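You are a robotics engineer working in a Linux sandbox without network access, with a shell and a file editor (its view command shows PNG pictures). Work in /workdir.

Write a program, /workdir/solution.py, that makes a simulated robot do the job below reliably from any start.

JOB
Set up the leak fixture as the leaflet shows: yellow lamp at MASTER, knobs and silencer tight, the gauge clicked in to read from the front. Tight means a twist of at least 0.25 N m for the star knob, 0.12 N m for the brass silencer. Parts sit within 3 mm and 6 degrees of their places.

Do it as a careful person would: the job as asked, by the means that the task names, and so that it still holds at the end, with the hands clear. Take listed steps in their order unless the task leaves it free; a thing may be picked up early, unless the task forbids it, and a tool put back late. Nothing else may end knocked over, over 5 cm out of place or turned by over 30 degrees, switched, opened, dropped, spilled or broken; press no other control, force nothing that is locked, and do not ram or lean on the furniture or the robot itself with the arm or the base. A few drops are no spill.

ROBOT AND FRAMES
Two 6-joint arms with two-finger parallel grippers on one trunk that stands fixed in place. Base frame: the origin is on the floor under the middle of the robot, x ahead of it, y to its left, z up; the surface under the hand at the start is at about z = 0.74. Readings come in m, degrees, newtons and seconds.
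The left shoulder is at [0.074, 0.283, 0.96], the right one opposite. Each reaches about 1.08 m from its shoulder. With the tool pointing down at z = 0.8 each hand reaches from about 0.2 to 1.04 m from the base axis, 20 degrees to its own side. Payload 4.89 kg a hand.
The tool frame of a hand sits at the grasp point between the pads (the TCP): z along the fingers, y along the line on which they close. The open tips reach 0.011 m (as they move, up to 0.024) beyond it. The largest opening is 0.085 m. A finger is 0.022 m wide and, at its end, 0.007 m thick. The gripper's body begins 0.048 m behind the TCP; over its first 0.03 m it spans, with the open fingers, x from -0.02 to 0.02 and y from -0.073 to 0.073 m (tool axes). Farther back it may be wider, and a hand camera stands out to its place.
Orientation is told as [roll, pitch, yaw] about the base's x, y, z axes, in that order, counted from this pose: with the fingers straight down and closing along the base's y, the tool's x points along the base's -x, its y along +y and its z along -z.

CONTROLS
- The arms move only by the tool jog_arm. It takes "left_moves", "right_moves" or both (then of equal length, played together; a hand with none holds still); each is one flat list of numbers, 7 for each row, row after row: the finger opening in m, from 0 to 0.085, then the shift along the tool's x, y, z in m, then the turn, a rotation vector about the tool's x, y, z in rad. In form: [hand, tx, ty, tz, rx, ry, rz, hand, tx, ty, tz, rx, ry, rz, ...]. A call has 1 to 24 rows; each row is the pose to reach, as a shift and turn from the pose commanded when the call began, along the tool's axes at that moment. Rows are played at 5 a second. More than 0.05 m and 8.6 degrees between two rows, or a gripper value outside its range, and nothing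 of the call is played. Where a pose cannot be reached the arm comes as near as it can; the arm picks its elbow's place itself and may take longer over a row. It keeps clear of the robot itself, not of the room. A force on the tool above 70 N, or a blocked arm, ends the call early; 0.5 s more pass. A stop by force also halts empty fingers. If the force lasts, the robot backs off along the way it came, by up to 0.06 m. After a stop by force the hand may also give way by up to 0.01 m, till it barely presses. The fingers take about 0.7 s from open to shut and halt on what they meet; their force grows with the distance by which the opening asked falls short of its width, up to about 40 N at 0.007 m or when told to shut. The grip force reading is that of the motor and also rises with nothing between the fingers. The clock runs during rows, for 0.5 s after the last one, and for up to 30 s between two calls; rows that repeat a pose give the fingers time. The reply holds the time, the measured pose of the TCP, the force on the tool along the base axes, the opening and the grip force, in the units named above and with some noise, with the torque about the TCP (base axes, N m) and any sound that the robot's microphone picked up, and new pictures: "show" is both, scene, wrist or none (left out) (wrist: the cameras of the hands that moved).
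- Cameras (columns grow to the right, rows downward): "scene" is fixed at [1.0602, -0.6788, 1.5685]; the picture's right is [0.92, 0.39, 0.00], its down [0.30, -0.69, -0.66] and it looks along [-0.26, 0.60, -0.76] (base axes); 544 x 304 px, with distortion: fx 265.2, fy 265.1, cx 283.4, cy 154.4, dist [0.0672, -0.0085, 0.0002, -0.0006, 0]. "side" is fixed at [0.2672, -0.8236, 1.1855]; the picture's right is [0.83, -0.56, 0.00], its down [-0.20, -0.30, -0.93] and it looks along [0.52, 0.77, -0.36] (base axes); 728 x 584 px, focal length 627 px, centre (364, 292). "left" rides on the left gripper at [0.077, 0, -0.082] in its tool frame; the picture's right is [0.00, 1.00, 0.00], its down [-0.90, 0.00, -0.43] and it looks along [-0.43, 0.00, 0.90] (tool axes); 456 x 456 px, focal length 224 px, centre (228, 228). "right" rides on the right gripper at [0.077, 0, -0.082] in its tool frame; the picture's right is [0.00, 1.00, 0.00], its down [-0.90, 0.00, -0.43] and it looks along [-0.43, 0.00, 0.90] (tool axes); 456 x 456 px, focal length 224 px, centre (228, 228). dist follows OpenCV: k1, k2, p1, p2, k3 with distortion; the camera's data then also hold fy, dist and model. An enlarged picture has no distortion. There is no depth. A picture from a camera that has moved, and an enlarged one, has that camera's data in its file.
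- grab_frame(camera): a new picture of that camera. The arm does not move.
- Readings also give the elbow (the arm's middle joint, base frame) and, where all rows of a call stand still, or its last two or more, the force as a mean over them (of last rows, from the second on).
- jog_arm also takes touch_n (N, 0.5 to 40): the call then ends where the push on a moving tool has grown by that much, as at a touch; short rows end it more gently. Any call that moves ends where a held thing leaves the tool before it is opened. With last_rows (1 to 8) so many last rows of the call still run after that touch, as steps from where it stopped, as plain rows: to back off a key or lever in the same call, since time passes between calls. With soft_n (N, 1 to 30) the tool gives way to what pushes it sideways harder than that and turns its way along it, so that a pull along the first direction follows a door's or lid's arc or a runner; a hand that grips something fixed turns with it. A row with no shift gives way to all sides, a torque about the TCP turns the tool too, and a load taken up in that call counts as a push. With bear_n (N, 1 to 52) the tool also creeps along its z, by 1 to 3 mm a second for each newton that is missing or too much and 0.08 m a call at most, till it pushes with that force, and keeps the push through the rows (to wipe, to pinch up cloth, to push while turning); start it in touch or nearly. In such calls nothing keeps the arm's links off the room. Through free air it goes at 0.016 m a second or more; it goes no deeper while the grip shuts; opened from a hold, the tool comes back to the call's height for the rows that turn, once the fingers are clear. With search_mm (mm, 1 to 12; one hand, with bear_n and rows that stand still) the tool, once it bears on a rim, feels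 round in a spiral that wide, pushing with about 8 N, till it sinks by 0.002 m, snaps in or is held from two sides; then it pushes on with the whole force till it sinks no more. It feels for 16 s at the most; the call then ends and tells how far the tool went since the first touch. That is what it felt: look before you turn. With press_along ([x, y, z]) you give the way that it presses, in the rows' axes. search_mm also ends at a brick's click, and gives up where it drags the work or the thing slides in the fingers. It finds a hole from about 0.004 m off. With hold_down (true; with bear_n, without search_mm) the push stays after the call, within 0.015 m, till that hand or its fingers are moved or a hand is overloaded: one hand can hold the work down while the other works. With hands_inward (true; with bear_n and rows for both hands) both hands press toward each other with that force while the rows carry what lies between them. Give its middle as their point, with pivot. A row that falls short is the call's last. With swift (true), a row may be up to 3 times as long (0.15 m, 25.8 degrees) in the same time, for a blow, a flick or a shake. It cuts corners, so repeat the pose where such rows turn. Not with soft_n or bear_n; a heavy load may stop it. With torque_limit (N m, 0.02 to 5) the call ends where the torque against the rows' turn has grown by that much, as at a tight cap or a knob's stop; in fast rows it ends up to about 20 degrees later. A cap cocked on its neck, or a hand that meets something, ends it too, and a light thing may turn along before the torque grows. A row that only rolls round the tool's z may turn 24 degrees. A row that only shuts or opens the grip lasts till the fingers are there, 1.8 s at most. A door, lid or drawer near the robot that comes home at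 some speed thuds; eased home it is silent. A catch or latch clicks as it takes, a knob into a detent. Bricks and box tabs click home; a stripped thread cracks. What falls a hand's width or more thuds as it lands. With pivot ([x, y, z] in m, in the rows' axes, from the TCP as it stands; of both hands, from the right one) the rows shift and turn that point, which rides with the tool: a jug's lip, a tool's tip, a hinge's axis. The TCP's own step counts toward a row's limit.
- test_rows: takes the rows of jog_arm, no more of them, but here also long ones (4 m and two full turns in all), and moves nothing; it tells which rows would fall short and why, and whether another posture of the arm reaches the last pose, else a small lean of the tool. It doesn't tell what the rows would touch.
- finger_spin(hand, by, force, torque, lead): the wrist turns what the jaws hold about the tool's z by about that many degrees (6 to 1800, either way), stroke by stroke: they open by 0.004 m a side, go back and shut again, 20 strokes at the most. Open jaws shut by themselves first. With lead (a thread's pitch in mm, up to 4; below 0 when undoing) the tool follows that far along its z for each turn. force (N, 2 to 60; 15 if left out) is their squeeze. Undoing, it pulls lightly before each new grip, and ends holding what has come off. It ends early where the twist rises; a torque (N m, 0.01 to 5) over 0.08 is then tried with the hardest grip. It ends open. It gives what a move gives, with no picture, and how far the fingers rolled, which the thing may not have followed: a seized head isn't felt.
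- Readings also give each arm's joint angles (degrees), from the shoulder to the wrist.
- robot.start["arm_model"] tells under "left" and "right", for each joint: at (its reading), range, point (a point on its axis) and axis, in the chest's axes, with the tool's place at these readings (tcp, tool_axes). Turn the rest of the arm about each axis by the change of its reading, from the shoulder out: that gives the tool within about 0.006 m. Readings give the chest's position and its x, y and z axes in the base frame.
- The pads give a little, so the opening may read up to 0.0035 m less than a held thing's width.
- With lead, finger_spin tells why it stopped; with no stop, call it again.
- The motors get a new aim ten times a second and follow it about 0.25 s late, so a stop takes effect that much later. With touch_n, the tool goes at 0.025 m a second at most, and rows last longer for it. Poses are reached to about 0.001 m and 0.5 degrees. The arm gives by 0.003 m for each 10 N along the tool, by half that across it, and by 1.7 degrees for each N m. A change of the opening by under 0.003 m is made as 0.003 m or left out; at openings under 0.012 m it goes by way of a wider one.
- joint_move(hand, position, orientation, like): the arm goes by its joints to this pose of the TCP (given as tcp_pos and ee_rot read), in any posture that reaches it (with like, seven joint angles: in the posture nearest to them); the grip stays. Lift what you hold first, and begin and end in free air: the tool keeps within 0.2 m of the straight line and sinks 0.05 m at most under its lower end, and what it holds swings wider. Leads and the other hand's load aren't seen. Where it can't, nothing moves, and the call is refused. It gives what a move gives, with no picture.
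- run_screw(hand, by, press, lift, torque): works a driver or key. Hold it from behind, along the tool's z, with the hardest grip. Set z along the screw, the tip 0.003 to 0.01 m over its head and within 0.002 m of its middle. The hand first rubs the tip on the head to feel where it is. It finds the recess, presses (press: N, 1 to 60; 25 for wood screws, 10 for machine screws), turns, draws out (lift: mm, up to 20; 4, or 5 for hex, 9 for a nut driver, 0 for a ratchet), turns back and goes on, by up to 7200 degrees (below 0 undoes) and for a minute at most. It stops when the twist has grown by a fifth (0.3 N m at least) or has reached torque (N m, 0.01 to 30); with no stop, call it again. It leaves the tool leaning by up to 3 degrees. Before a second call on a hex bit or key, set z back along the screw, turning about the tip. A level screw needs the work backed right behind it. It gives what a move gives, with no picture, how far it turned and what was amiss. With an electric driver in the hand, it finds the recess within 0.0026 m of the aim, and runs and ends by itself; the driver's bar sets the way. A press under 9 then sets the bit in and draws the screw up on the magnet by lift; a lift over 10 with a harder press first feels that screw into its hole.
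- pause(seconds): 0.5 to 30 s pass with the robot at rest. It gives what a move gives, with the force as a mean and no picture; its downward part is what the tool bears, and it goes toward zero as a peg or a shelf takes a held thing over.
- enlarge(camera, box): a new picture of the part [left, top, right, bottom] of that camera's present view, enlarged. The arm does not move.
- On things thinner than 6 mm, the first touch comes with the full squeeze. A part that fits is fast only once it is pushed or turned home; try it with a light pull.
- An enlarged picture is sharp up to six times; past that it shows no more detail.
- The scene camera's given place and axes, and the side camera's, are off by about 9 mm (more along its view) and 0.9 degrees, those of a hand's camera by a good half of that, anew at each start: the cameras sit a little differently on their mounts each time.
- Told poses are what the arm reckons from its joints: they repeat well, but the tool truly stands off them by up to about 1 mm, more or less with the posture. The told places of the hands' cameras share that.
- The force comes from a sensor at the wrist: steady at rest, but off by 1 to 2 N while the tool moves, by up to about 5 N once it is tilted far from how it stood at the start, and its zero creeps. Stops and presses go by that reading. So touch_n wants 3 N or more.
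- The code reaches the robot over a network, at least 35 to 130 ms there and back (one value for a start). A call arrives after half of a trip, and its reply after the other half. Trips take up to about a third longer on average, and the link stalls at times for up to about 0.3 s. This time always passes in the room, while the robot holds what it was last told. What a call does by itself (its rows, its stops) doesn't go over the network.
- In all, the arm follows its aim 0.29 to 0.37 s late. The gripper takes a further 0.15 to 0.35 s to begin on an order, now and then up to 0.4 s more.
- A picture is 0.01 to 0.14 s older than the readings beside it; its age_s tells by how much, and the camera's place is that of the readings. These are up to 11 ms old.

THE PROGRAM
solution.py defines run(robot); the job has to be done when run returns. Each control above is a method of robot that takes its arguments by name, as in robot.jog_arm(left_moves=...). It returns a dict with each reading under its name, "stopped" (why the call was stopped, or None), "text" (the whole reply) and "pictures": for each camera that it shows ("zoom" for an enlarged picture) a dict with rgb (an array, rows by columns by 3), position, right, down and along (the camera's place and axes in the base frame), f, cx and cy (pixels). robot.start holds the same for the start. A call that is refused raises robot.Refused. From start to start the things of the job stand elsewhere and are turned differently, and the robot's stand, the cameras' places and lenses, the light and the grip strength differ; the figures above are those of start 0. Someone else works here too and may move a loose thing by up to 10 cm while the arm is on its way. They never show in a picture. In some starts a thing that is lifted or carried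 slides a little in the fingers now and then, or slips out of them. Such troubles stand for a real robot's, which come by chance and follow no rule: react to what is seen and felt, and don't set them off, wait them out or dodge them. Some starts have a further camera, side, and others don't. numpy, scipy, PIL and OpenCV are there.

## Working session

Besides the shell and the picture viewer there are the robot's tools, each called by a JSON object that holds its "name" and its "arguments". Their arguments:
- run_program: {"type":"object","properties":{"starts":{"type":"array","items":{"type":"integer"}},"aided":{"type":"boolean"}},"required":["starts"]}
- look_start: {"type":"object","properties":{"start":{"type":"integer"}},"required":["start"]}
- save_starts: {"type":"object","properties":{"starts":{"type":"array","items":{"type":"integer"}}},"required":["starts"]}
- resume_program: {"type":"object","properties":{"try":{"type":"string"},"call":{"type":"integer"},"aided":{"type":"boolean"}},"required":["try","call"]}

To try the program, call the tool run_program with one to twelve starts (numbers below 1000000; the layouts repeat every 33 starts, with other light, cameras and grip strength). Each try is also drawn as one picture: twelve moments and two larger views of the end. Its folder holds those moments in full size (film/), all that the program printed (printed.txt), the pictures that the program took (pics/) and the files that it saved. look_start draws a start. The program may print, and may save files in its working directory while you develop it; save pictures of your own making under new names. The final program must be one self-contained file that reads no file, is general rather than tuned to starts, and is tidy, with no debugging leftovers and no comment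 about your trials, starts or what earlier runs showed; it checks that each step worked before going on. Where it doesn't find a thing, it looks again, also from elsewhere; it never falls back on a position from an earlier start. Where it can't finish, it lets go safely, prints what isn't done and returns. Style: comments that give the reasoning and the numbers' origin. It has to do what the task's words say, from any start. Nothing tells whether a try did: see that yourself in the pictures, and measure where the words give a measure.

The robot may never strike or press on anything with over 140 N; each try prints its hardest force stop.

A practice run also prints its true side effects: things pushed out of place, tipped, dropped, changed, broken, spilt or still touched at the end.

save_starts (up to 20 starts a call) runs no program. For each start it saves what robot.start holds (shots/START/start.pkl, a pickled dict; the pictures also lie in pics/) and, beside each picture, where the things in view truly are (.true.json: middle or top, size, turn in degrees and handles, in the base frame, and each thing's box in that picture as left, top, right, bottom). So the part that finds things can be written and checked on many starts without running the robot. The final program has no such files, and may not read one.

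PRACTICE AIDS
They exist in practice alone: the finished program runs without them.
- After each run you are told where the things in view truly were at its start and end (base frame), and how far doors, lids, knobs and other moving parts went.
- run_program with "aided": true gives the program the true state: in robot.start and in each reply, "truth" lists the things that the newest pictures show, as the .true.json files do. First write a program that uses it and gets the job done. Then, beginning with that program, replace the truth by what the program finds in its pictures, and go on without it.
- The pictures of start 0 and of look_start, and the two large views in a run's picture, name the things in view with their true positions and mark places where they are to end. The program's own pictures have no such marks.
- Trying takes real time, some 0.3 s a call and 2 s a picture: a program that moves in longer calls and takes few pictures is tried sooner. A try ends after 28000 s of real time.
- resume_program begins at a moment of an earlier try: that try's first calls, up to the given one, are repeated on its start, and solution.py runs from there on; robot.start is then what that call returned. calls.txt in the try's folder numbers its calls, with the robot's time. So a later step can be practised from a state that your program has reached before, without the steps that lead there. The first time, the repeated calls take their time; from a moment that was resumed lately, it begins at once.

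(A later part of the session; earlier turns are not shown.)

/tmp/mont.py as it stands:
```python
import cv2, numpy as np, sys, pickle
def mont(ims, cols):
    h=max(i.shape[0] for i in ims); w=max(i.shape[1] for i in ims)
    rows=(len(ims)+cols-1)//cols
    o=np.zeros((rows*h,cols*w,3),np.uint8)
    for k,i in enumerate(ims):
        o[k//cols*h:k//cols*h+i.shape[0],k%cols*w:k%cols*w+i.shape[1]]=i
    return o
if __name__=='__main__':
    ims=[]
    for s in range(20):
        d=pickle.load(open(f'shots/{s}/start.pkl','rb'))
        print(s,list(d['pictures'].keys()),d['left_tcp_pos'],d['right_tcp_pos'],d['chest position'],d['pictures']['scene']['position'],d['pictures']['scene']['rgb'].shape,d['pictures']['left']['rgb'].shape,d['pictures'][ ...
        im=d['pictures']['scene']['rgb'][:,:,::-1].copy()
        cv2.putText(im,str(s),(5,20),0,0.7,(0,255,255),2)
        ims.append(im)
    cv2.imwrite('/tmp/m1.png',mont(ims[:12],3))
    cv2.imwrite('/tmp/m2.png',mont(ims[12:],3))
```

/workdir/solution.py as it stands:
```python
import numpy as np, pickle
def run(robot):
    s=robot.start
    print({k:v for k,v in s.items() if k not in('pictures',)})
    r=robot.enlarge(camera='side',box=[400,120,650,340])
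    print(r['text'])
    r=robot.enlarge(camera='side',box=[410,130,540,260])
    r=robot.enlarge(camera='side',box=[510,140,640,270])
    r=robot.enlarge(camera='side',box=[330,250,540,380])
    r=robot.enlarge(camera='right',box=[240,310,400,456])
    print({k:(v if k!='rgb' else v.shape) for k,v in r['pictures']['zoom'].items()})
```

View /tmp/m1.png

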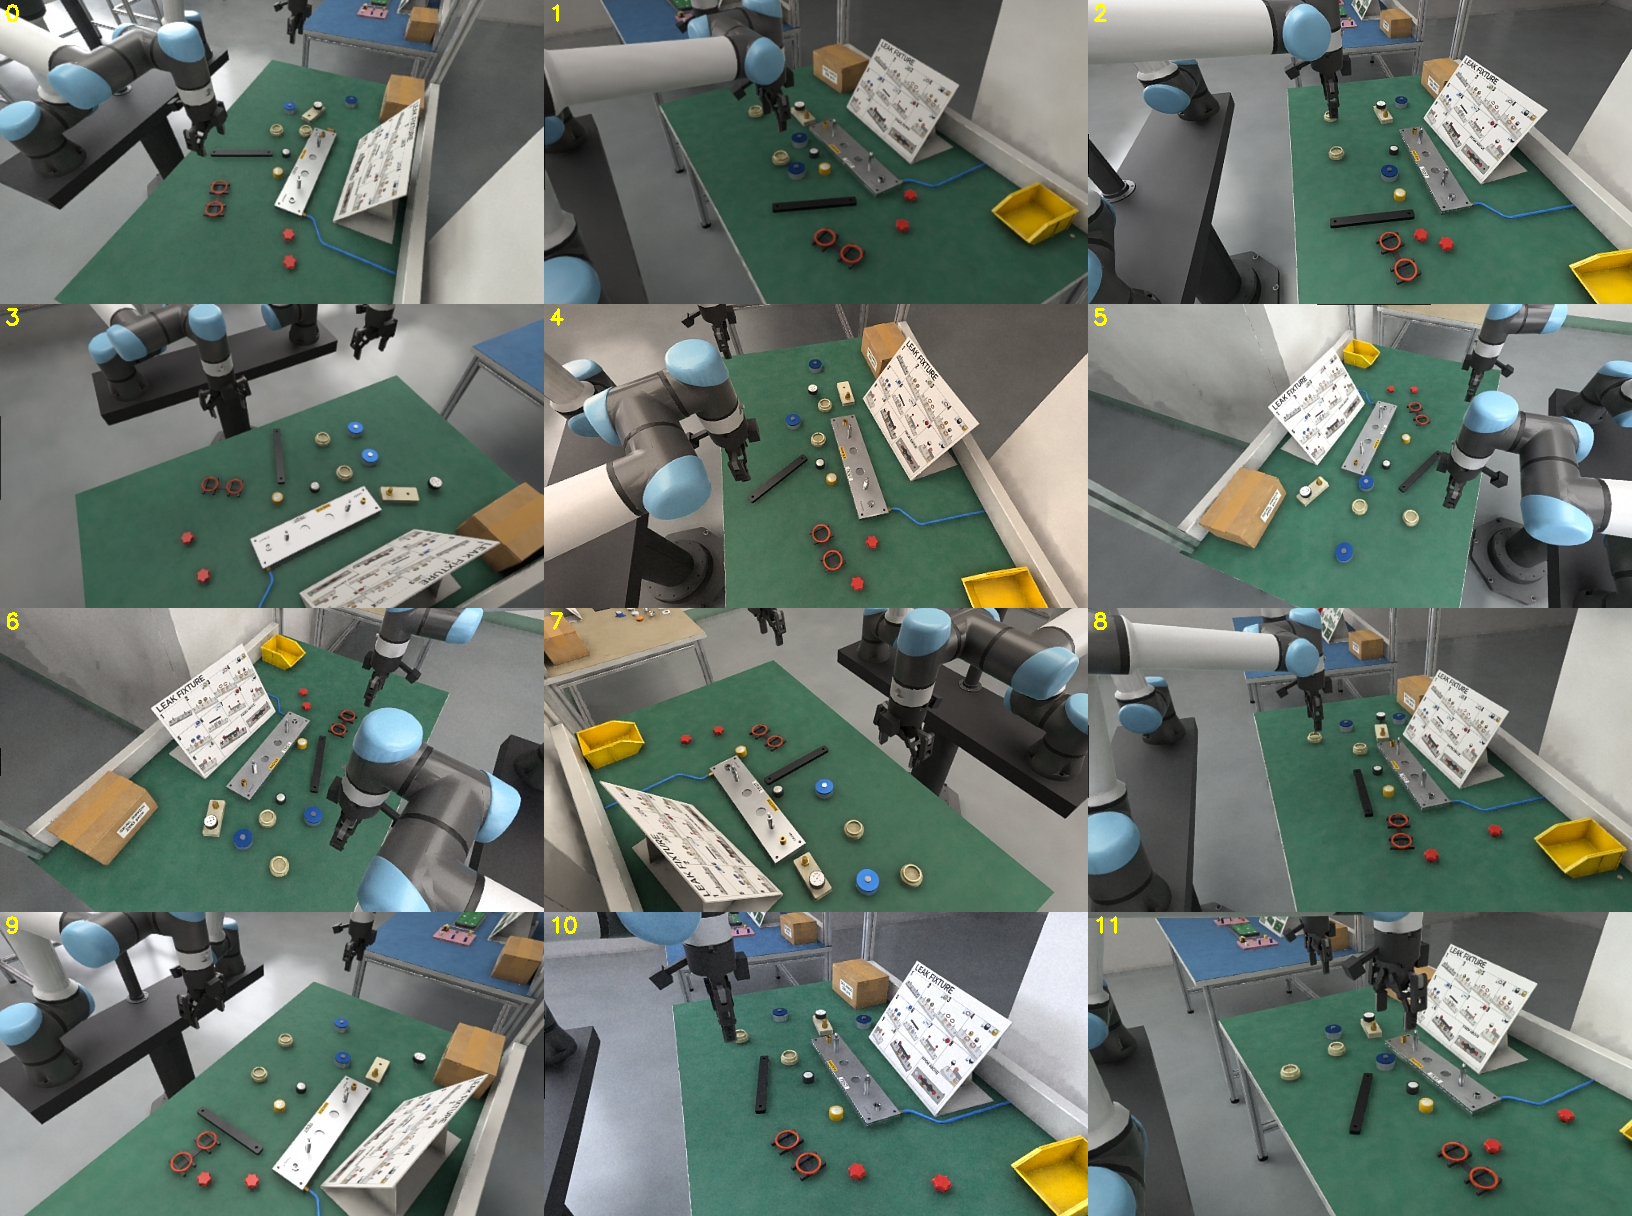

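```bash
cd /workdir; cat > /tmp/tab.py <<'E'
import json,glob,collections
T=collections.defaultdict(list)
for s in range(20):
    seen={}
    for f in glob.glob(f'shots/{s}/pics/*.true.json'):
        for t in json.load(open(f))['things']:
            seen[(t['name'],tuple(t['centre']))]=t
    for (n,c),t in seen.items():
        T[n].append((s,t))
for n,L in T.items():
    print(n,L[0][1]['size'], set(k for s,t in L for k in t))
    print('   ',' | '.join(f"{s}: {t['centre'][0]:.2f},{t['centre'][1]:.2f},{t['centre'][2]:.3f} y{t['yaw']:.0f}"+(f" T{t['tilt']}" if t['tilt'] else '') for s,t in L))
E
python3 /tmp/tab.py
```

```text
nylon nest [0.058, 0.058, 0.03] {'tilt', 'name', 'size', 'box', 'centre', 'foot_top_z', 'yaw'}
    0: 0.69,0.09,0.755 y-48 | 0: 0.81,0.13,0.755 y166 | 1: 0.71,0.32,0.755 y47 | 1: 0.67,0.00,0.755 y-176 | 2: 0.58,0.33,0.755 y16 | 2: 0.57,0.08,0.755 y76 | 3: 0.64,0.20,0.755 y124 | 3: 0.81,0.19,0.755 y-49 | 4: 0.83,0.34,0.755 y92 | 4: 0.77,0.18,0.755 y177 | 5: 0.80,0.34,0.755 y-137 | 5: 0.61,0.31,0.755 y-73 | 6: 0.64,0.30,0.755 y-146 | 6: 0.75,0.19,0.755 y-126 | 7: 0.67,0.41,0.755 y147 | 7: 0.70,0.21,0.755 y121 | 8: 0.61,0.30,0.755 y39 | 8: 0.77,0.15,0.755 y-22 | 9: 0.55,0.20,0.755 y98 | 9: 0.58,-0.01,0.755 y53 | 10: 0.74,0.20,0.755 y119 | 10: 0.61,0.38,0.755 y34 | 11: 0.50,0.10,0.755 y-43 | 11: 0.68,0.16,0.755 y-111 | 12: 0.64,0.14,0.755 y-173 | 12: 0.68,0.23,0.755 y100 | 13: 0.61,0.30,0.755 y-161 | 13: 0.85,-0.02,0.755 y-114 | 14: 0.74,0.21,0.755 y-109 | 14: 0.59,0.29,0.755 y31 | 15: 0.77,0.18,0.755 y-83 | 15: 0.66,-0.09,0.755 y92 | 16: 0.79,0.23,0.755 y103 | 16: 0.68,0.22,0.755 y-172 | 17: 0.68,0.35,0.755 y-135 | 17: 0.81,0.18,0.755 y-173 | 18: 0.61,0.16,0.755 y-131 | 18: 0.70,0.16,0.755 y91 | 19: 0.60,0.30,0.755 y-154 | 19: 0.74,0.17,0.755 y-87
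seal ring [0.06, 0.06, 0.005] {'tilt', 'name', 'size', 'box', 'centre', 'foot_top_z', 'yaw'}
    0: 0.62,-0.27,0.754 y-68 | 0: 0.65,-0.36,0.754 y-68 | 1: 0.62,-0.38,0.754 y-69 | 1: 0.65,-0.46,0.754 y-69 | 2: 0.66,-0.33,0.754 y-79 | 2: 0.68,-0.41,0.754 y-79 | 3: 0.68,-0.19,0.754 y-122 | 3: 0.64,-0.27,0.754 y-122 | 4: 0.71,-0.18,0.754 y-79 | 4: 0.73,-0.27,0.754 y-79 | 5: 0.70,-0.17,0.754 y-52 | 5: 0.76,-0.25,0.754 y-52 | 6: 0.72,-0.29,0.754 y-90 | 6: 0.72,-0.38,0.754 y-90 | 7: 0.69,-0.25,0.754 y-81 | 7: 0.71,-0.34,0.754 y-81 | 8: 0.75,-0.29,0.754 y-106 | 8: 0.73,-0.37,0.754 y-106 | 9: 0.62,-0.31,0.754 y-95 | 9: 0.62,-0.40,0.754 y-95 | 10: 0.64,-0.14,0.754 y-73 | 10: 0.66,-0.22,0.754 y-73 | 11: 0.71,-0.40,0.754 y-88 | 11: 0.71,-0.49,0.754 y-88 | 12: 0.71,-0.27,0.754 y-94 | 12: 0.70,-0.36,0.754 y-94 | 13: 0.69,-0.27,0.754 y-101 | 13: 0.68,-0.35,0.754 y-101 | 14: 0.68,-0.29,0.754 y-113 | 14: 0.65,-0.37,0.754 y-113 | 15: 0.76,-0.40,0.754 y-94 | 15: 0.75,-0.49,0.754 y-94 | 16: 0.75,-0.23,0.754 y-91 | 16: 0.75,-0.32,0.754 y-91 | 17: 0.72,-0.32,0.754 y-103 | 17: 0.70,-0.41,0.754 y-103 | 18: 0.65,-0.24,0.754 y-54 | 18: 0.70,-0.31,0.754 y-54 | 19: 0.65,-0.29,0.754 y-68 | 19: 0.69,-0.37,0.754 y-68
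master marker lamp [0.037, 0.037, 0.026] {'tilt', 'name', 'size', 'box', 'centre', 'foot_top_z', 'yaw'}
    0: 0.79,-0.12,0.753 y44 | 1: 0.77,-0.12,0.753 y-179 | 2: 0.74,-0.17,0.753 y4 | 3: 0.79,-0.07,0.753 y7 | 4: 0.78,0.00,0.753 y-75 | 5: 0.74,-0.04,0.753 y-101 | 6: 0.81,-0.15,0.753 y5 | 7: 0.82,-0.28,0.753 y-155 | 8: 0.78,-0.14,0.753 y164 | 9: 0.73,-0.08,0.753 y-73 | 10: 0.78,-0.09,0.753 y47 | 11: 0.76,-0.23,0.753 y11 | 12: 0.74,0.06,0.753 y-67 | 13: 0.75,-0.07,0.753 y-6 | 14: 0.79,-0.12,0.753 y-93 | 15: 0.71,-0.18,0.753 y-30 | 16: 0.78,0.02,0.753 y-147 | 17: 0.75,-0.20,0.753 y31 | 18: 0.79,-0.15,0.753 y-17 | 19: 0.76,-0.19,0.753 y80
test bell [0.058, 0.058, 0.036] {'tilt', 'name', 'size', 'box', 'centre', 'foot_top_z', 'yaw'}
    0: 0.68,0.25,0.758 y165 | 0: 0.94,0.42,0.758 y127 | 1: 0.77,0.06,0.758 y67 | 1: 0.68,-0.08,0.758 y77 | 2: 0.91,0.38,0.758 y-97 | 2: 0.73,-0.07,0.758 y129 | 3: 0.66,0.34,0.758 y-129 | 3: 0.79,0.31,0.758 y115 | 4: 0.69,0.29,0.758 y-170 | 4: 0.84,0.58,0.758 y-58 | 5: 0.79,0.51,0.758 y-132 | 5: 0.82,0.24,0.758 y-80 | 6: 0.78,0.29,0.758 y-140 | 6: 0.63,0.10,0.758 y-154 | 7: 0.68,0.04,0.758 y175 | 7: 0.77,0.35,0.758 y108 | 8: 1.01,0.35,0.758 y-158 | 8: 0.77,0.36,0.758 y95 | 9: 0.69,0.41,0.758 y87 | 9: 0.79,0.23,0.758 y0 | 10: 1.07,0.32,0.758 y-102 | 10: 0.79,0.48,0.758 y4 | 11: 0.78,0.01,0.758 y-152 | 11: 0.72,0.27,0.758 y-119 | 12: 0.70,0.34,0.758 y-99 | 12: 0.77,0.46,0.758 y0 | 13: 0.78,0.21,0.758 y-7 | 13: 0.79,0.50,0.758 y5 | 14: 0.79,0.40,0.758 y79 | 14: 1.07,0.26,0.758 y-80 | 15: 0.79,0.27,0.758 y-169 | 15: 0.73,0.02,0.758 y23 | 16: 0.77,0.37,0.758 y-104 | 16: 0.65,0.40,0.758 y-37 | 17: 0.71,0.19,0.758 y41 | 17: 0.94,0.28,0.758 y23 | 18: 0.92,0.44,0.758 y124 | 18: 0.83,0.26,0.758 y-53 | 19: 0.78,0.26,0.758 y26 | 19: 1.01,0.37,0.758 y-106
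marker lamp [0.037, 0.037, 0.026] {'tilt', 'name', 'size', 'box', 'centre', 'foot_top_z', 'yaw'}
    0: 0.78,-0.02,0.753 y-91 | 1: 0.78,-0.03,0.753 y-102 | 2: 0.78,0.05,0.753 y166 | 3: 0.81,0.06,0.753 y-55 | 4: 0.76,0.07,0.753 y-76 | 5: 0.78,0.13,0.753 y-26 | 6: 0.75,0.10,0.753 y-115 | 7: 0.80,-0.05,0.753 y27 | 8: 0.78,-0.01,0.753 y-14 | 9: 0.74,0.03,0.753 y114 | 10: 0.76,0.08,0.753 y-109 | 11: 0.77,-0.14,0.753 y-4 | 12: 0.77,0.17,0.753 y30 | 13: 0.83,0.11,0.753 y2 | 14: 0.76,-0.01,0.753 y73 | 15: 0.75,-0.12,0.753 y43 | 16: 0.78,0.11,0.753 y16 | 17: 0.78,0.04,0.753 y-95 | 18: 0.79,0.03,0.753 y-164 | 19: 0.75,-0.02,0.753 y-175
clamp bar [0.256, 0.028, 0.014] {'tilt', 'name', 'size', 'box', 'centre', 'foot_top_z', 'yaw'}
    0: 0.61,-0.09,0.747 y-157 | 1: 0.66,-0.24,0.747 y156 | 2: 0.63,-0.23,0.747 y-5 | 3: 0.62,0.01,0.747 y159 | 4: 0.60,0.05,0.747 y31 | 5: 0.63,0.10,0.747 y67 | 6: 0.72,-0.10,0.747 y-70 | 7: 0.69,-0.11,0.747 y-179 | 8: 0.69,-0.10,0.747 y82 | 9: 0.65,-0.24,0.747 y0 | 10: 0.63,0.12,0.747 y-106 | 11: 0.62,-0.12,0.747 y52 | 12: 0.64,-0.13,0.747 y166 | 13: 0.66,0.03,0.747 y157 | 14: 0.65,-0.09,0.747 y66 | 15: 0.56,-0.28,0.747 y92 | 16: 0.67,0.04,0.747 y-116 | 17: 0.57,-0.10,0.747 y-20 | 18: 0.62,-0.12,0.747 y24 | 19: 0.59,-0.12,0.747 y149
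star knob [0.037, 0.037, 0.024] {'tilt', 'name', 'size', 'box', 'centre', 'foot_top_z', 'yaw'}
    0: 0.93,-0.34,0.752 y-75 | 0: 0.96,-0.42,0.752 y-118 | 1: 0.83,-0.45,0.752 y-101 | 1: 0.93,-0.37,0.752 y-96 | 2: 0.75,-0.33,0.752 y-96 | 2: 0.81,-0.37,0.752 y-102 | 3: 0.80,-0.39,0.752 y-76 | 3: 0.93,-0.38,0.752 y-104 | 4: 0.86,-0.24,0.752 y-102 | 4: 0.78,-0.35,0.752 y-88 | 5: 0.80,-0.36,0.752 y164 | 5: 0.91,-0.32,0.752 y64 | 6: 0.90,-0.33,0.752 y-50 | 6: 0.95,-0.40,0.752 y134 | 7: 0.83,-0.43,0.752 y-119 | 7: 0.95,-0.45,0.752 y-67 | 8: 0.78,-0.46,0.752 y-119 | 8: 1.00,-0.42,0.752 y-122 | 9: 0.71,-0.39,0.752 y-120 | 9: 0.81,-0.32,0.752 y67 | 10: 0.76,-0.28,0.752 y114 | 10: 0.91,-0.38,0.752 y48 | 11: 0.80,-0.43,0.752 y-71 | 11: 1.04,-0.44,0.752 y-97 | 12: 0.79,-0.31,0.752 y-97 | 12: 0.90,-0.23,0.752 y-94 | 13: 0.82,-0.37,0.752 y50 | 13: 0.92,-0.33,0.752 y-113 | 14: 0.87,-0.29,0.752 y-65 | 14: 0.79,-0.27,0.752 y-91 | 15: 0.84,-0.45,0.752 y-77 | 15: 0.86,-0.51,0.752 y-119 | 16: 0.83,-0.32,0.752 y-63 | 16: 0.83,-0.22,0.752 y-87 | 17: 0.80,-0.32,0.752 y172 | 17: 0.87,-0.39,0.752 y13 | 18: 0.81,-0.34,0.752 y-96 | 18: 0.89,-0.41,0.752 y-111 | 19: 0.85,-0.31,0.752 y27 | 19: 1.03,-0.39,0.752 y-101
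pressure gauge [0.042, 0.042, 0.042] {'tilt', 'name', 'size', 'box', 'centre', 'foot_top_z', 'yaw'}
    0: 0.81,0.29,0.767 y-39 | 1: 0.86,0.24,0.767 y-22 | 2: 0.81,0.34,0.767 y-16 | 3: 0.99,0.43,0.761 y-48 | 4: 0.80,0.42,0.761 y-1 | 5: 1.01,0.37,0.767 y-41 | 6: 0.89,0.30,0.767 y8 | 7: 0.88,0.28,0.767 y-25 | 8: 0.93,0.37,0.761 y-108 | 9: 1.02,0.39,0.761 y-39 | 10: 0.92,0.39,0.767 y-27 | 11: 0.87,0.27,0.767 y-35 | 12: 0.87,0.50,0.761 y165 | 13: 1.03,0.41,0.761 y-102 | 14: 1.01,0.45,0.761 y-29 | 15: 0.95,0.25,0.767 y-2 | 16: 0.98,0.43,0.767 y-38 | 17: 0.89,0.42,0.761 y83 | 18: 0.90,0.34,0.761 y73 | 19: 0.92,0.29,0.767 y-10
brass silencer [0.022, 0.022, 0.038] {'tilt', 'name', 'size', 'box', 'centre', 'foot_top_z', 'yaw'}
    0: 0.91,0.18,0.751 y162 T90 | 1: 0.86,0.17,0.773 y-92 | 2: 0.81,0.27,0.773 y-86 | 3: 0.95,0.28,0.773 y-118 | 4: 0.94,0.36,0.773 y-91 | 5: 0.99,0.31,0.773 y-111 | 6: 0.92,0.24,0.773 y-62 | 7: 0.88,0.21,0.773 y-95 | 8: 0.89,0.23,0.773 y-104 | 9: 0.92,0.23,0.773 y-85 | 10: 0.91,0.33,0.773 y-97 | 11: 0.85,0.20,0.773 y-105 | 12: 0.90,0.35,0.773 y-84 | 13: 0.87,0.26,0.773 y-86 | 14: 0.94,0.27,0.773 y-63 | 15: 0.91,0.13,0.751 y0 T90 | 16: 0.96,0.37,0.773 y-108 | 17: 0.81,0.26,0.773 y-97 | 18: 0.98,0.26,0.773 y-85 | 19: 0.93,0.23,0.773 y-80
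seal rest [0.134, 0.07, 0.012] {'tilt', 'name', 'size', 'box', 'centre', 'foot_top_z', 'yaw'}
    0: 0.64,-0.31,0.746 y-68 | 1: 0.64,-0.42,0.746 y-69 | 2: 0.67,-0.37,0.746 y-79 | 3: 0.66,-0.23,0.746 y-122 | 4: 0.72,-0.23,0.746 y-79 | 5: 0.73,-0.21,0.746 y-52 | 6: 0.72,-0.33,0.746 y-90 | 7: 0.70,-0.29,0.746 y-81 | 8: 0.74,-0.33,0.746 y-106 | 9: 0.62,-0.35,0.746 y-95 | 10: 0.65,-0.18,0.746 y-73 | 11: 0.71,-0.44,0.746 y-88 | 12: 0.70,-0.31,0.746 y-94 | 13: 0.68,-0.31,0.746 y-101 | 14: 0.66,-0.33,0.746 y-113 | 16: 0.75,-0.28,0.746 y-91 | 17: 0.71,-0.37,0.746 y-103 | 18: 0.67,-0.27,0.746 y-54 | 19: 0.67,-0.33,0.746 y-68
fittings holder [0.12, 0.05, 0.02] {'tilt', 'name', 'size', 'box', 'centre', 'foot_top_z', 'yaw'}
    0: 0.80,0.27,0.750 y-109 | 1: 0.86,0.21,0.750 y-92 | 7: 0.88,0.25,0.750 y-95 | 9: 0.92,0.26,0.750 y-85 | 10: 0.92,0.36,0.750 y-97 | 11: 0.86,0.24,0.750 y-105 | 13: 0.87,0.29,0.750 y-86 | 17: 0.82,0.29,0.750 y-97
```

View /tmp/m2.png

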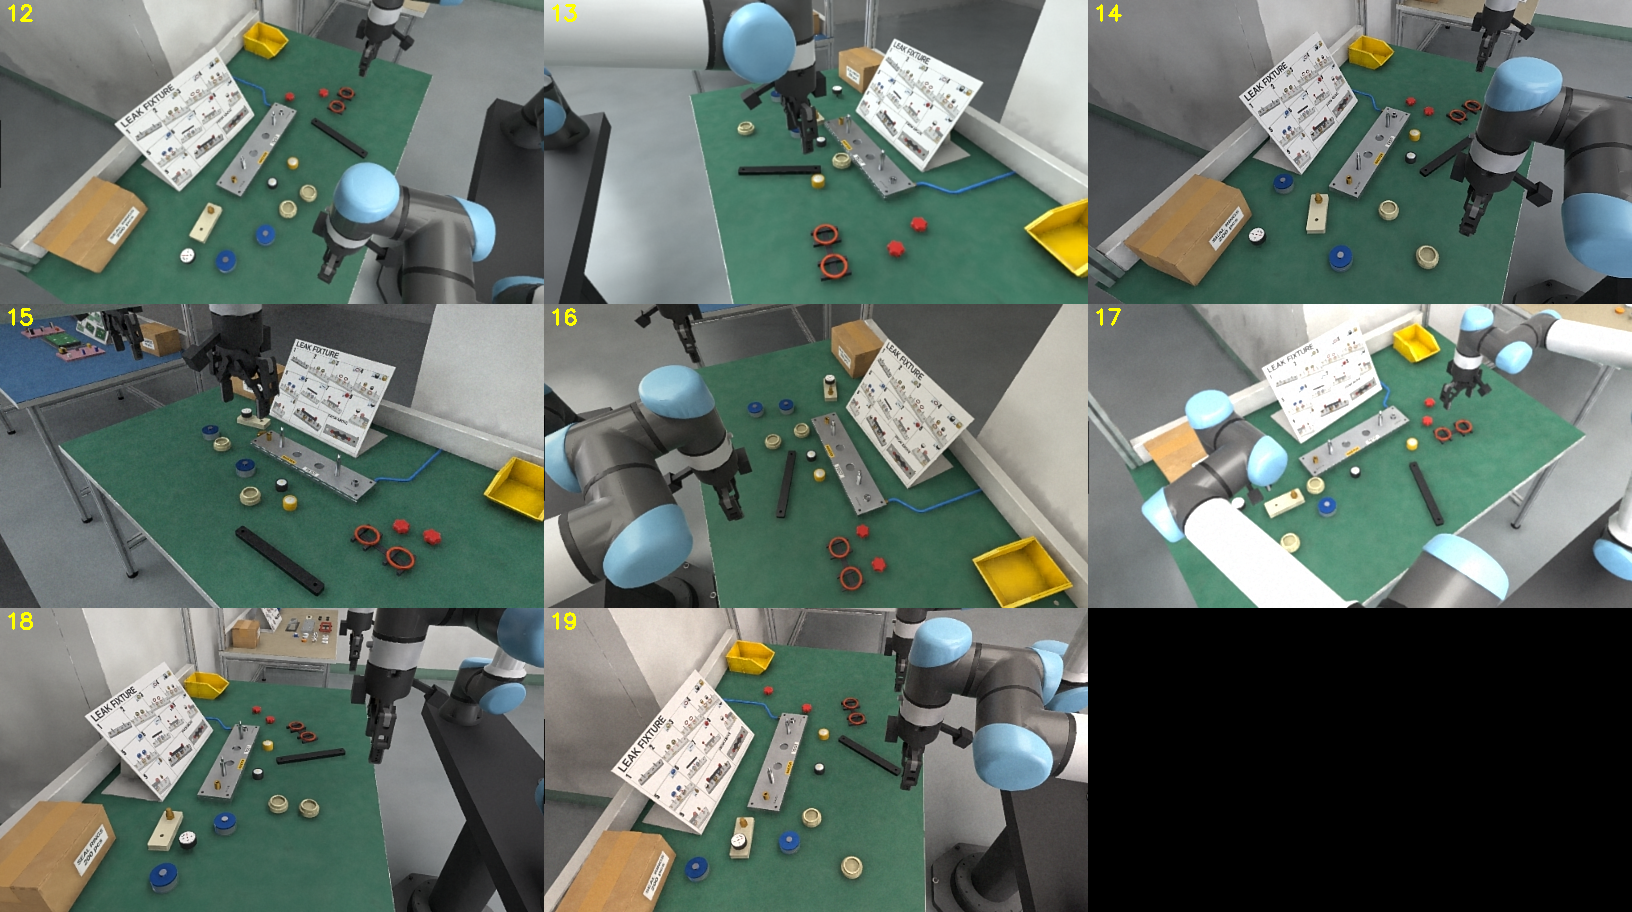

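```bash
mkdir -p /workdir/dev; cd /workdir/dev; cat > lib0.py <<'E'
import numpy as np, pickle, cv2
from scipy.spatial.transform import Rotation as Rot
R0=np.diag([-1.,1.,-1.])
def rpy(r,p,y): return Rot.from_euler('xyz',[r,p,y],degrees=True).as_matrix()@R0
class Arm:
    def __init__(s,robot,name):
        s.robot=robot; s.name=name; s.take(robot.start); s.sync(); s.grip=min(0.085,s.width)
    def take(s,r):
        s.r=r; n=s.name
        s.p=np.array(r[n+'_tcp_pos']); s.R=rpy(*r[n+'_ee_rot']); s.width=r[n+'_width']; s.F=np.array(r[n+'_contact_force'])
        return r
    def sync(s): s.cp=s.p.copy(); s.cR=s.R.copy()
    def go(s,p=None,R=None,grip=None,step=0.04,hold=0,**kw):
        p=s.cp if p is None else np.array(p,float); R=s.cR if R is None else R
        if grip is not None: s.grip=grip
        while True:
            d=s.cR.T@(p-s.cp); w=Rot.from_matrix(s.cR.T@R).as_rotvec()
            n=max(1,int(np.ceil(max(np.linalg.norm(d)/step,np.linalg.norm(w)/np.radians(8)))))
            m=min(n,24-hold)
            ks=list(range(1,m+1))+[m]*hold
            rows=[float(v) for k in ks for v in [s.grip,*(d*k/n),*(w*k/n)]]
            r=s.take(s.robot.jog_arm(**{s.name+'_moves':rows},**kw))
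            if r['stopped']:
                s.sync(); return r
            s.cp=s.cp+s.cR@d*m/n; s.cR=s.cR@Rot.from_rotvec(w*m/n).as_matrix()
            if m==n: return r
    def cam(s):
        return s.cp+s.cR@np.array([0.077,0,-0.082])
def proj(pic,P):
    d=np.array(P,float)-pic['position']
    z=d@pic['along']
    return np.array([pic['cx']+pic['f']*(d@pic['right'])/z,pic['cy']+pic['f']*(d@pic['down'])/z])
def zoom_at(robot,arm,P,rad):
    R=arm.R; pic=dict(position=arm.p+R@np.array([0.077,0,-0.082]),right=R@np.array([0,1,0.]),down=R@np.array([-0.903,0,-0.4296]),along=R@np.array([-0.4296,0,0.903]),f=224.3,cx=228,cy=228)
    c=proj(pic,P); h=max(38,224.3*rad/((np.array(P)-pic['position'])@pic['along']))
    c=np.clip(c,h,456-h)
    return robot.enlarge(camera=arm.name,box=[int(c[0]-h),int(c[1]-h),int(c[0]+h),int(c[1]+h)])['pictures']['zoom']
def truth(robot,name): return [t for t in robot.start['truth'] if t['name']==name]
E
cat > e1.py <<'E'
def run(robot):
    L=Arm(robot,'left'); R=Arm(robot,'right')
    r=R.go([0.86,-0.08,1.02],rpy(0,-30,0),show='wrist'); print(r['text'])
    for b in ([120,60,340,280],):
        robot.enlarge(camera='right',box=b)
E
cat lib0.py e1.py > ../solution.py
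```

```text
(no output)
```

{"name": "run_program", "arguments": {"starts": [0], "aided": true}}

```text
start 0: the program ran to its end; ended at 3 s after 2 calls; force stops 0; side effects: none; picture: runs/003_start0/film.png
truly, at the start (base frame, m): nylon nest middle [0.688, 0.089, 0.755], turned -48.0 degrees; seal ring middle [0.62, -0.272, 0.754], turned -68.0 degrees; master marker lamp middle [0.791, -0.125, 0.753], turned 44.0 degrees; test bell middle [0.682, 0.253, 0.758], turned 165.0 degrees; nylon nest middle [0.809, 0.134, 0.755], turned 166.0 degrees; seal ring middle [0.654, -0.356, 0.754], turned -68.0 degrees; marker lamp middle [0.779, -0.019, 0.753], turned -91.0 degrees; test bell middle [0.94, 0.416, 0.758], turned 127.0 degrees; clamp bar middle [0.609, -0.088, 0.747], turned -157.0 degrees; star knob middle [0.927, -0.342, 0.752], turned -75.0 degrees; star knob middle [0.962, -0.419, 0.752], turned -118.0 degrees; pressure gauge middle [0.809, 0.294, 0.767], turned -39.0 degrees; brass silencer middle [0.91, 0.185, 0.751], turned 162.0 degrees; seal rest middle [0.637, -0.314, 0.746], turned -68.0 degrees; fittings holder middle [0.8, 0.268, 0.75], turned -109.0 degrees
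truly, at the end (base frame, m): nylon nest middle [0.688, 0.089, 0.755], turned -48.0 degrees; seal ring middle [0.62, -0.272, 0.754], turned -68.0 degrees; master marker lamp middle [0.791, -0.125, 0.753], turned 44.0 degrees; test bell middle [0.682, 0.253, 0.758], turned 165.0 degrees; nylon nest middle [0.809, 0.134, 0.755], turned 166.0 degrees; seal ring middle [0.654, -0.356, 0.754], turned -68.0 degrees; marker lamp middle [0.779, -0.019, 0.753], turned -91.0 degrees; test bell middle [0.94, 0.416, 0.758], turned 127.0 degrees; clamp bar middle [0.609, -0.088, 0.747], turned -157.0 degrees; star knob middle [0.927, -0.342, 0.752], turned -75.0 degrees; star knob middle [0.962, -0.419, 0.752], turned -118.0 degrees; pressure gauge middle [0.809, 0.294, 0.767], turned -39.0 degrees; brass silencer middle [0.91, 0.185, 0.751], turned 162.0 degrees; leaflet middle [1.137, -0.023, 0.873], turned -89.0 degrees; fittings holder middle [0.8, 0.268, 0.75], turned -109.0 degrees; seal rest middle [0.637, -0.314, 0.746], turned -68.0 degrees
t: 2.5
left_tcp_pos: [0.6688, 0.3466, 1.0581]
left_ee_rot: [0.0, -0.1, 0.0]
left_contact_force: [0.1, -0.2, 0.1]
left_moment: [0.03, 0.02, -0.01]
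left_width: 0.0853
left_grip_force: 0.0
left_joint angles: [-5.8, 15.3, 0.0, 84.9, 100.3, 90.0, -5.8]
left_elbow: [0.173, 0.4238, 1.37]
right_tcp_pos: [0.8595, -0.0797, 1.0195]
right_ee_rot: [0.0, -30.1, 0.0]
right_contact_force: [0.4, -0.2, -0.8]
right_moment: [0.06, -0.01, -0.02]
right_width: 0.0853
right_grip_force: 0.0
right_joint angles: [16.5, 41.2, 0.0, 63.4, 133.7, 98.1, 14.3]
right_elbow: [0.3271, -0.3339, 1.2799]
right joints allow a turn about the tool's z of: [160.0, -190.0]
chest position: [0.0, -0.0001, 0.9601]
chest axes: [[1.0, 0.0001, 0.0], [-0.0001, 1.0, 0.0], [0.0, 0.0, 1.0]]
```

```bash
cd /workdir; ls runs/003_start0/pics; cat runs/003_start0/pics/001*.json
```

```text
000_left.json
000_left.png
000_right.json
000_right.png
000_scene.json
000_scene.png
000_side.json
000_side.png
001_right.json
001_right.png
002_zoom.json
002_zoom.png
{"position": [0.7525, -0.0802, 1.0518], "right": [0.0014, 1.0, -0.0008], "down": [0.5663, -0.0002, 0.8241], "along": [0.8241, -0.0016, -0.5663], "f": 224.3, "cx": 228.0, "cy": 228.0, "age_s": 0.102}
```

View /workdir/runs/003_start0/pics/001_right.png

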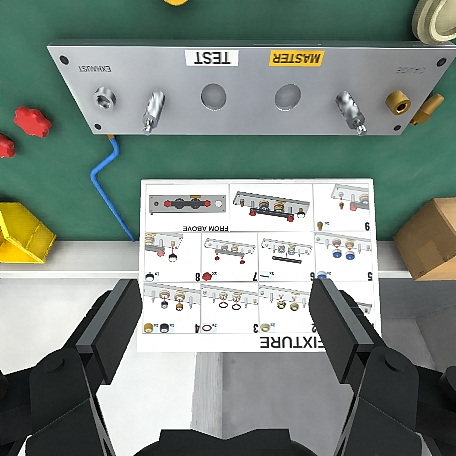

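```bash
cd /workdir/dev; cat > e1.py <<'E'
def run(robot):
    L=Arm(robot,'left'); R=Arm(robot,'right')
    r=R.go([0.92,-0.02,1.08],rpy(0,-40,0),show='wrist'); print(r['text'])
    lf=[t for t in r['truth'] if t['name']=='leaflet']; print(lf)
    c=np.array([1.137,-0.023,0.873])
    for dz in (0.05,-0.01,-0.07):
        for dy in (0.135,0.045,-0.045,-0.135):
            zoom_at(robot,R,c+[dz*0.45-0.02,dy,dz],0.055)
    # plate from the front, low
    r=R.go([0.80,-0.02,0.90],rpy(0,-45,0),show='wrist')
    for y in (0.15,0.09,0.0,-0.06,-0.14,-0.2):
        zoom_at(robot,R,[0.89,y,0.785],0.04)
    r=R.go([0.90,-0.02,1.0],rpy(0,0,0),show='wrist')
    for y in (0.15,0.09,0.0,-0.06,-0.14,-0.2):
        zoom_at(robot,R,[0.89,y,0.77],0.04)
    for n in ('master marker lamp','seal ring','star knob','clamp bar'):
        c=np.array(truth(robot,n)[0]['centre'])
        R.go(c+[0,0,0.12],rpy(0,0,0),show='wrist')
        zoom_at(robot,R,c,0.04)
        R.go(c+[-0.04,0,0.12],rpy(0,-35,0),show='wrist')
        zoom_at(robot,R,c,0.04)
    R.go([0.6,-0.35,1.05],rpy(0,0,0))
    for n in ('nylon nest','test bell','pressure gauge','brass silencer'):
        c=np.array(truth(robot,n)[0]['centre'])
        L.go(c+[0,0,0.15],rpy(0,0,0),show='wrist')
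        zoom_at(robot,L,c,0.04)
        L.go(c+[-0.04,0,0.12],rpy(0,-35,0),show='wrist')
        zoom_at(robot,L,c,0.04)
E
cat lib0.py e1.py > ../solution.py
```

```text
(no output)
```

{"name": "run_program", "arguments": {"starts": [0], "aided": true}}

```text
start 0: the program ran to its end; ended at 43 s after 60 calls; force stops 0; side effects: none; picture: runs/004_start0/film.png
truly, at the start (base frame, m): nylon nest middle [0.688, 0.089, 0.755], turned -48.0 degrees; seal ring middle [0.62, -0.272, 0.754], turned -68.0 degrees; master marker lamp middle [0.791, -0.125, 0.753], turned 44.0 degrees; test bell middle [0.682, 0.253, 0.758], turned 165.0 degrees; nylon nest middle [0.809, 0.134, 0.755], turned 166.0 degrees; seal ring middle [0.654, -0.356, 0.754], turned -68.0 degrees; marker lamp middle [0.779, -0.019, 0.753], turned -91.0 degrees; test bell middle [0.94, 0.416, 0.758], turned 127.0 degrees; clamp bar middle [0.609, -0.088, 0.747], turned -157.0 degrees; star knob middle [0.927, -0.342, 0.752], turned -75.0 degrees; star knob middle [0.962, -0.419, 0.752], turned -118.0 degrees; pressure gauge middle [0.809, 0.294, 0.767], turned -39.0 degrees; brass silencer middle [0.91, 0.185, 0.751], turned 162.0 degrees; seal rest middle [0.637, -0.314, 0.746], turned -68.0 degrees; fittings holder middle [0.8, 0.268, 0.75], turned -109.0 degrees
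truly, at the end (base frame, m): nylon nest middle [0.688, 0.089, 0.755], turned -48.0 degrees; seal ring middle [0.62, -0.272, 0.754], turned -68.0 degrees; master marker lamp middle [0.791, -0.125, 0.753], turned 44.0 degrees; test bell middle [0.682, 0.253, 0.758], turned 165.0 degrees; nylon nest middle [0.809, 0.134, 0.755], turned 166.0 degrees; seal ring middle [0.654, -0.356, 0.754], turned -68.0 degrees; marker lamp middle [0.779, -0.019, 0.753], turned -91.0 degrees; test bell middle [0.94, 0.416, 0.758], turned 127.0 degrees; clamp bar middle [0.609, -0.088, 0.747], turned -157.0 degrees; star knob middle [0.927, -0.342, 0.752], turned -75.0 degrees; star knob middle [0.962, -0.419, 0.752], turned -118.0 degrees; pressure gauge middle [0.809, 0.294, 0.767], turned -39.0 degrees; brass silencer middle [0.91, 0.185, 0.751], turned 162.0 degrees; fittings holder middle [0.8, 0.268, 0.75], turned -109.0 degrees; seal rest middle [0.637, -0.314, 0.746], turned -68.0 degrees; leaflet middle [1.137, -0.023, 0.873], turned -89.0 degrees
t: 3.0
left_tcp_pos: [0.6688, 0.3465, 1.0582]
left_ee_rot: [0.0, -0.1, 0.0]
left_contact_force: [-0.1, 0.0, 0.1]
left_moment: [0.0, -0.01, 0.0]
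left_width: 0.0853
left_grip_force: 0.0
left_joint angles: [-5.7, 15.3, 0.0, 84.9, 100.3, 90.0, -5.8]
left_elbow: [0.172, 0.4241, 1.3699]
right_tcp_pos: [0.9194, -0.0199, 1.0798]
right_ee_rot: [-0.1, -39.9, 0.1]
right_contact_force: [0.9, -0.3, -1.0]
right_moment: [0.08, 0.0, -0.01]
right_width: 0.0853
right_grip_force: 0.1
right_joint angles: [20.1, 50.7, 0.0, 43.0, 131.8, 102.8, 15.6]
right_elbow: [0.3671, -0.3002, 1.229]
right joints allow a turn about the tool's z of: [160.0, -190.0]
chest position: [0.0, -0.0001, 0.9601]
chest axes: [[1.0, 0.0001, 0.0], [-0.0001, 1.0, 0.0], [0.0, 0.0, 1.0]]
[{'name': 'leaflet', 'centre': [1.137, -0.023, 0.873], 'size': [0.42, 0.193, 0.265], 'yaw': -89.0, 'tilt': 0, 'foot_top_z': [0.74, 1.005]}]
```

```bash
cd /workdir; cp /tmp/mont.py dev/mont.py; cat > dev/m.py <<'E'
#!/usr/bin/env python3
"""m.py out cols [-r] [-s scale] files..."""
import sys,cv2,os
sys.path.insert(0,'/workdir/dev')
from mont import mont
a=sys.argv[1:]; out=a.pop(0); cols=int(a.pop(0)); rot=False; sc=1
while a[0].startswith('-'):
    o=a.pop(0)
    if o=='-r': rot=True
    if o=='-s': sc=float(a.pop(0))
ims=[]
for f in a:
    i=cv2.imread(f)
    if rot: i=cv2.rotate(i,cv2.ROTATE_180)
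    if sc!=1: i=cv2.resize(i,None,fx=sc,fy=sc,interpolation=cv2.INTER_AREA if sc<1 else cv2.INTER_CUBIC)
    cv2.putText(i,os.path.basename(f)[:-4][:24],(3,14),0,0.45,(0,255,255),1)
    ims.append(i)
cv2.imwrite(out,mont(ims,cols))
E
chmod +x dev/m.py; cd runs/004_start0/pics; ls *.png | tr '\n' ' '; /workdir/dev/m.py /tmp/a.png 4 -r $(ls *zoom.png | head -12); /workdir/dev/m.py /tmp/b.png 3 -r $(ls *zoom.png | sed -n 13,24p);  /workdir/dev/m.py /tmp/c.png 4 -r $(ls *zoom.png | sed -n 25,40p)
```

```text
000_left.png 000_right.png 000_scene.png 000_side.png 001_right.png 002_zoom.png 003_zoom.png 004_zoom.png 005_zoom.png 006_zoom.png 007_zoom.png 008_zoom.png 009_zoom.png 010_zoom.png 011_zoom.png 012_zoom.png 013_zoom.png 014_right.png 016_zoom.png 017_zoom.png 018_zoom.png 019_zoom.png 020_zoom.png 021_zoom.png 022_right.png 023_zoom.png 024_zoom.png 025_zoom.png 026_zoom.png 027_zoom.png 028_zoom.png 029_right.png 030_zoom.png 031_right.png 033_zoom.png 034_right.png 035_zoom.png 036_right.png 037_zoom.png 038_right.png 040_zoom.png 041_right.png 042_zoom.png 043_right.png 044_zoom.png 045_right.png 047_zoom.png 049_left.png 050_zoom.png 051_left.png 053_zoom.png 054_left.png 055_zoom.png 056_left.png 057_zoom.png 058_left.png 060_zoom.png 061_left.png 062_zoom.png 063_left.png 064_zoom.png 065_left.png 067_zoom.png 
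```

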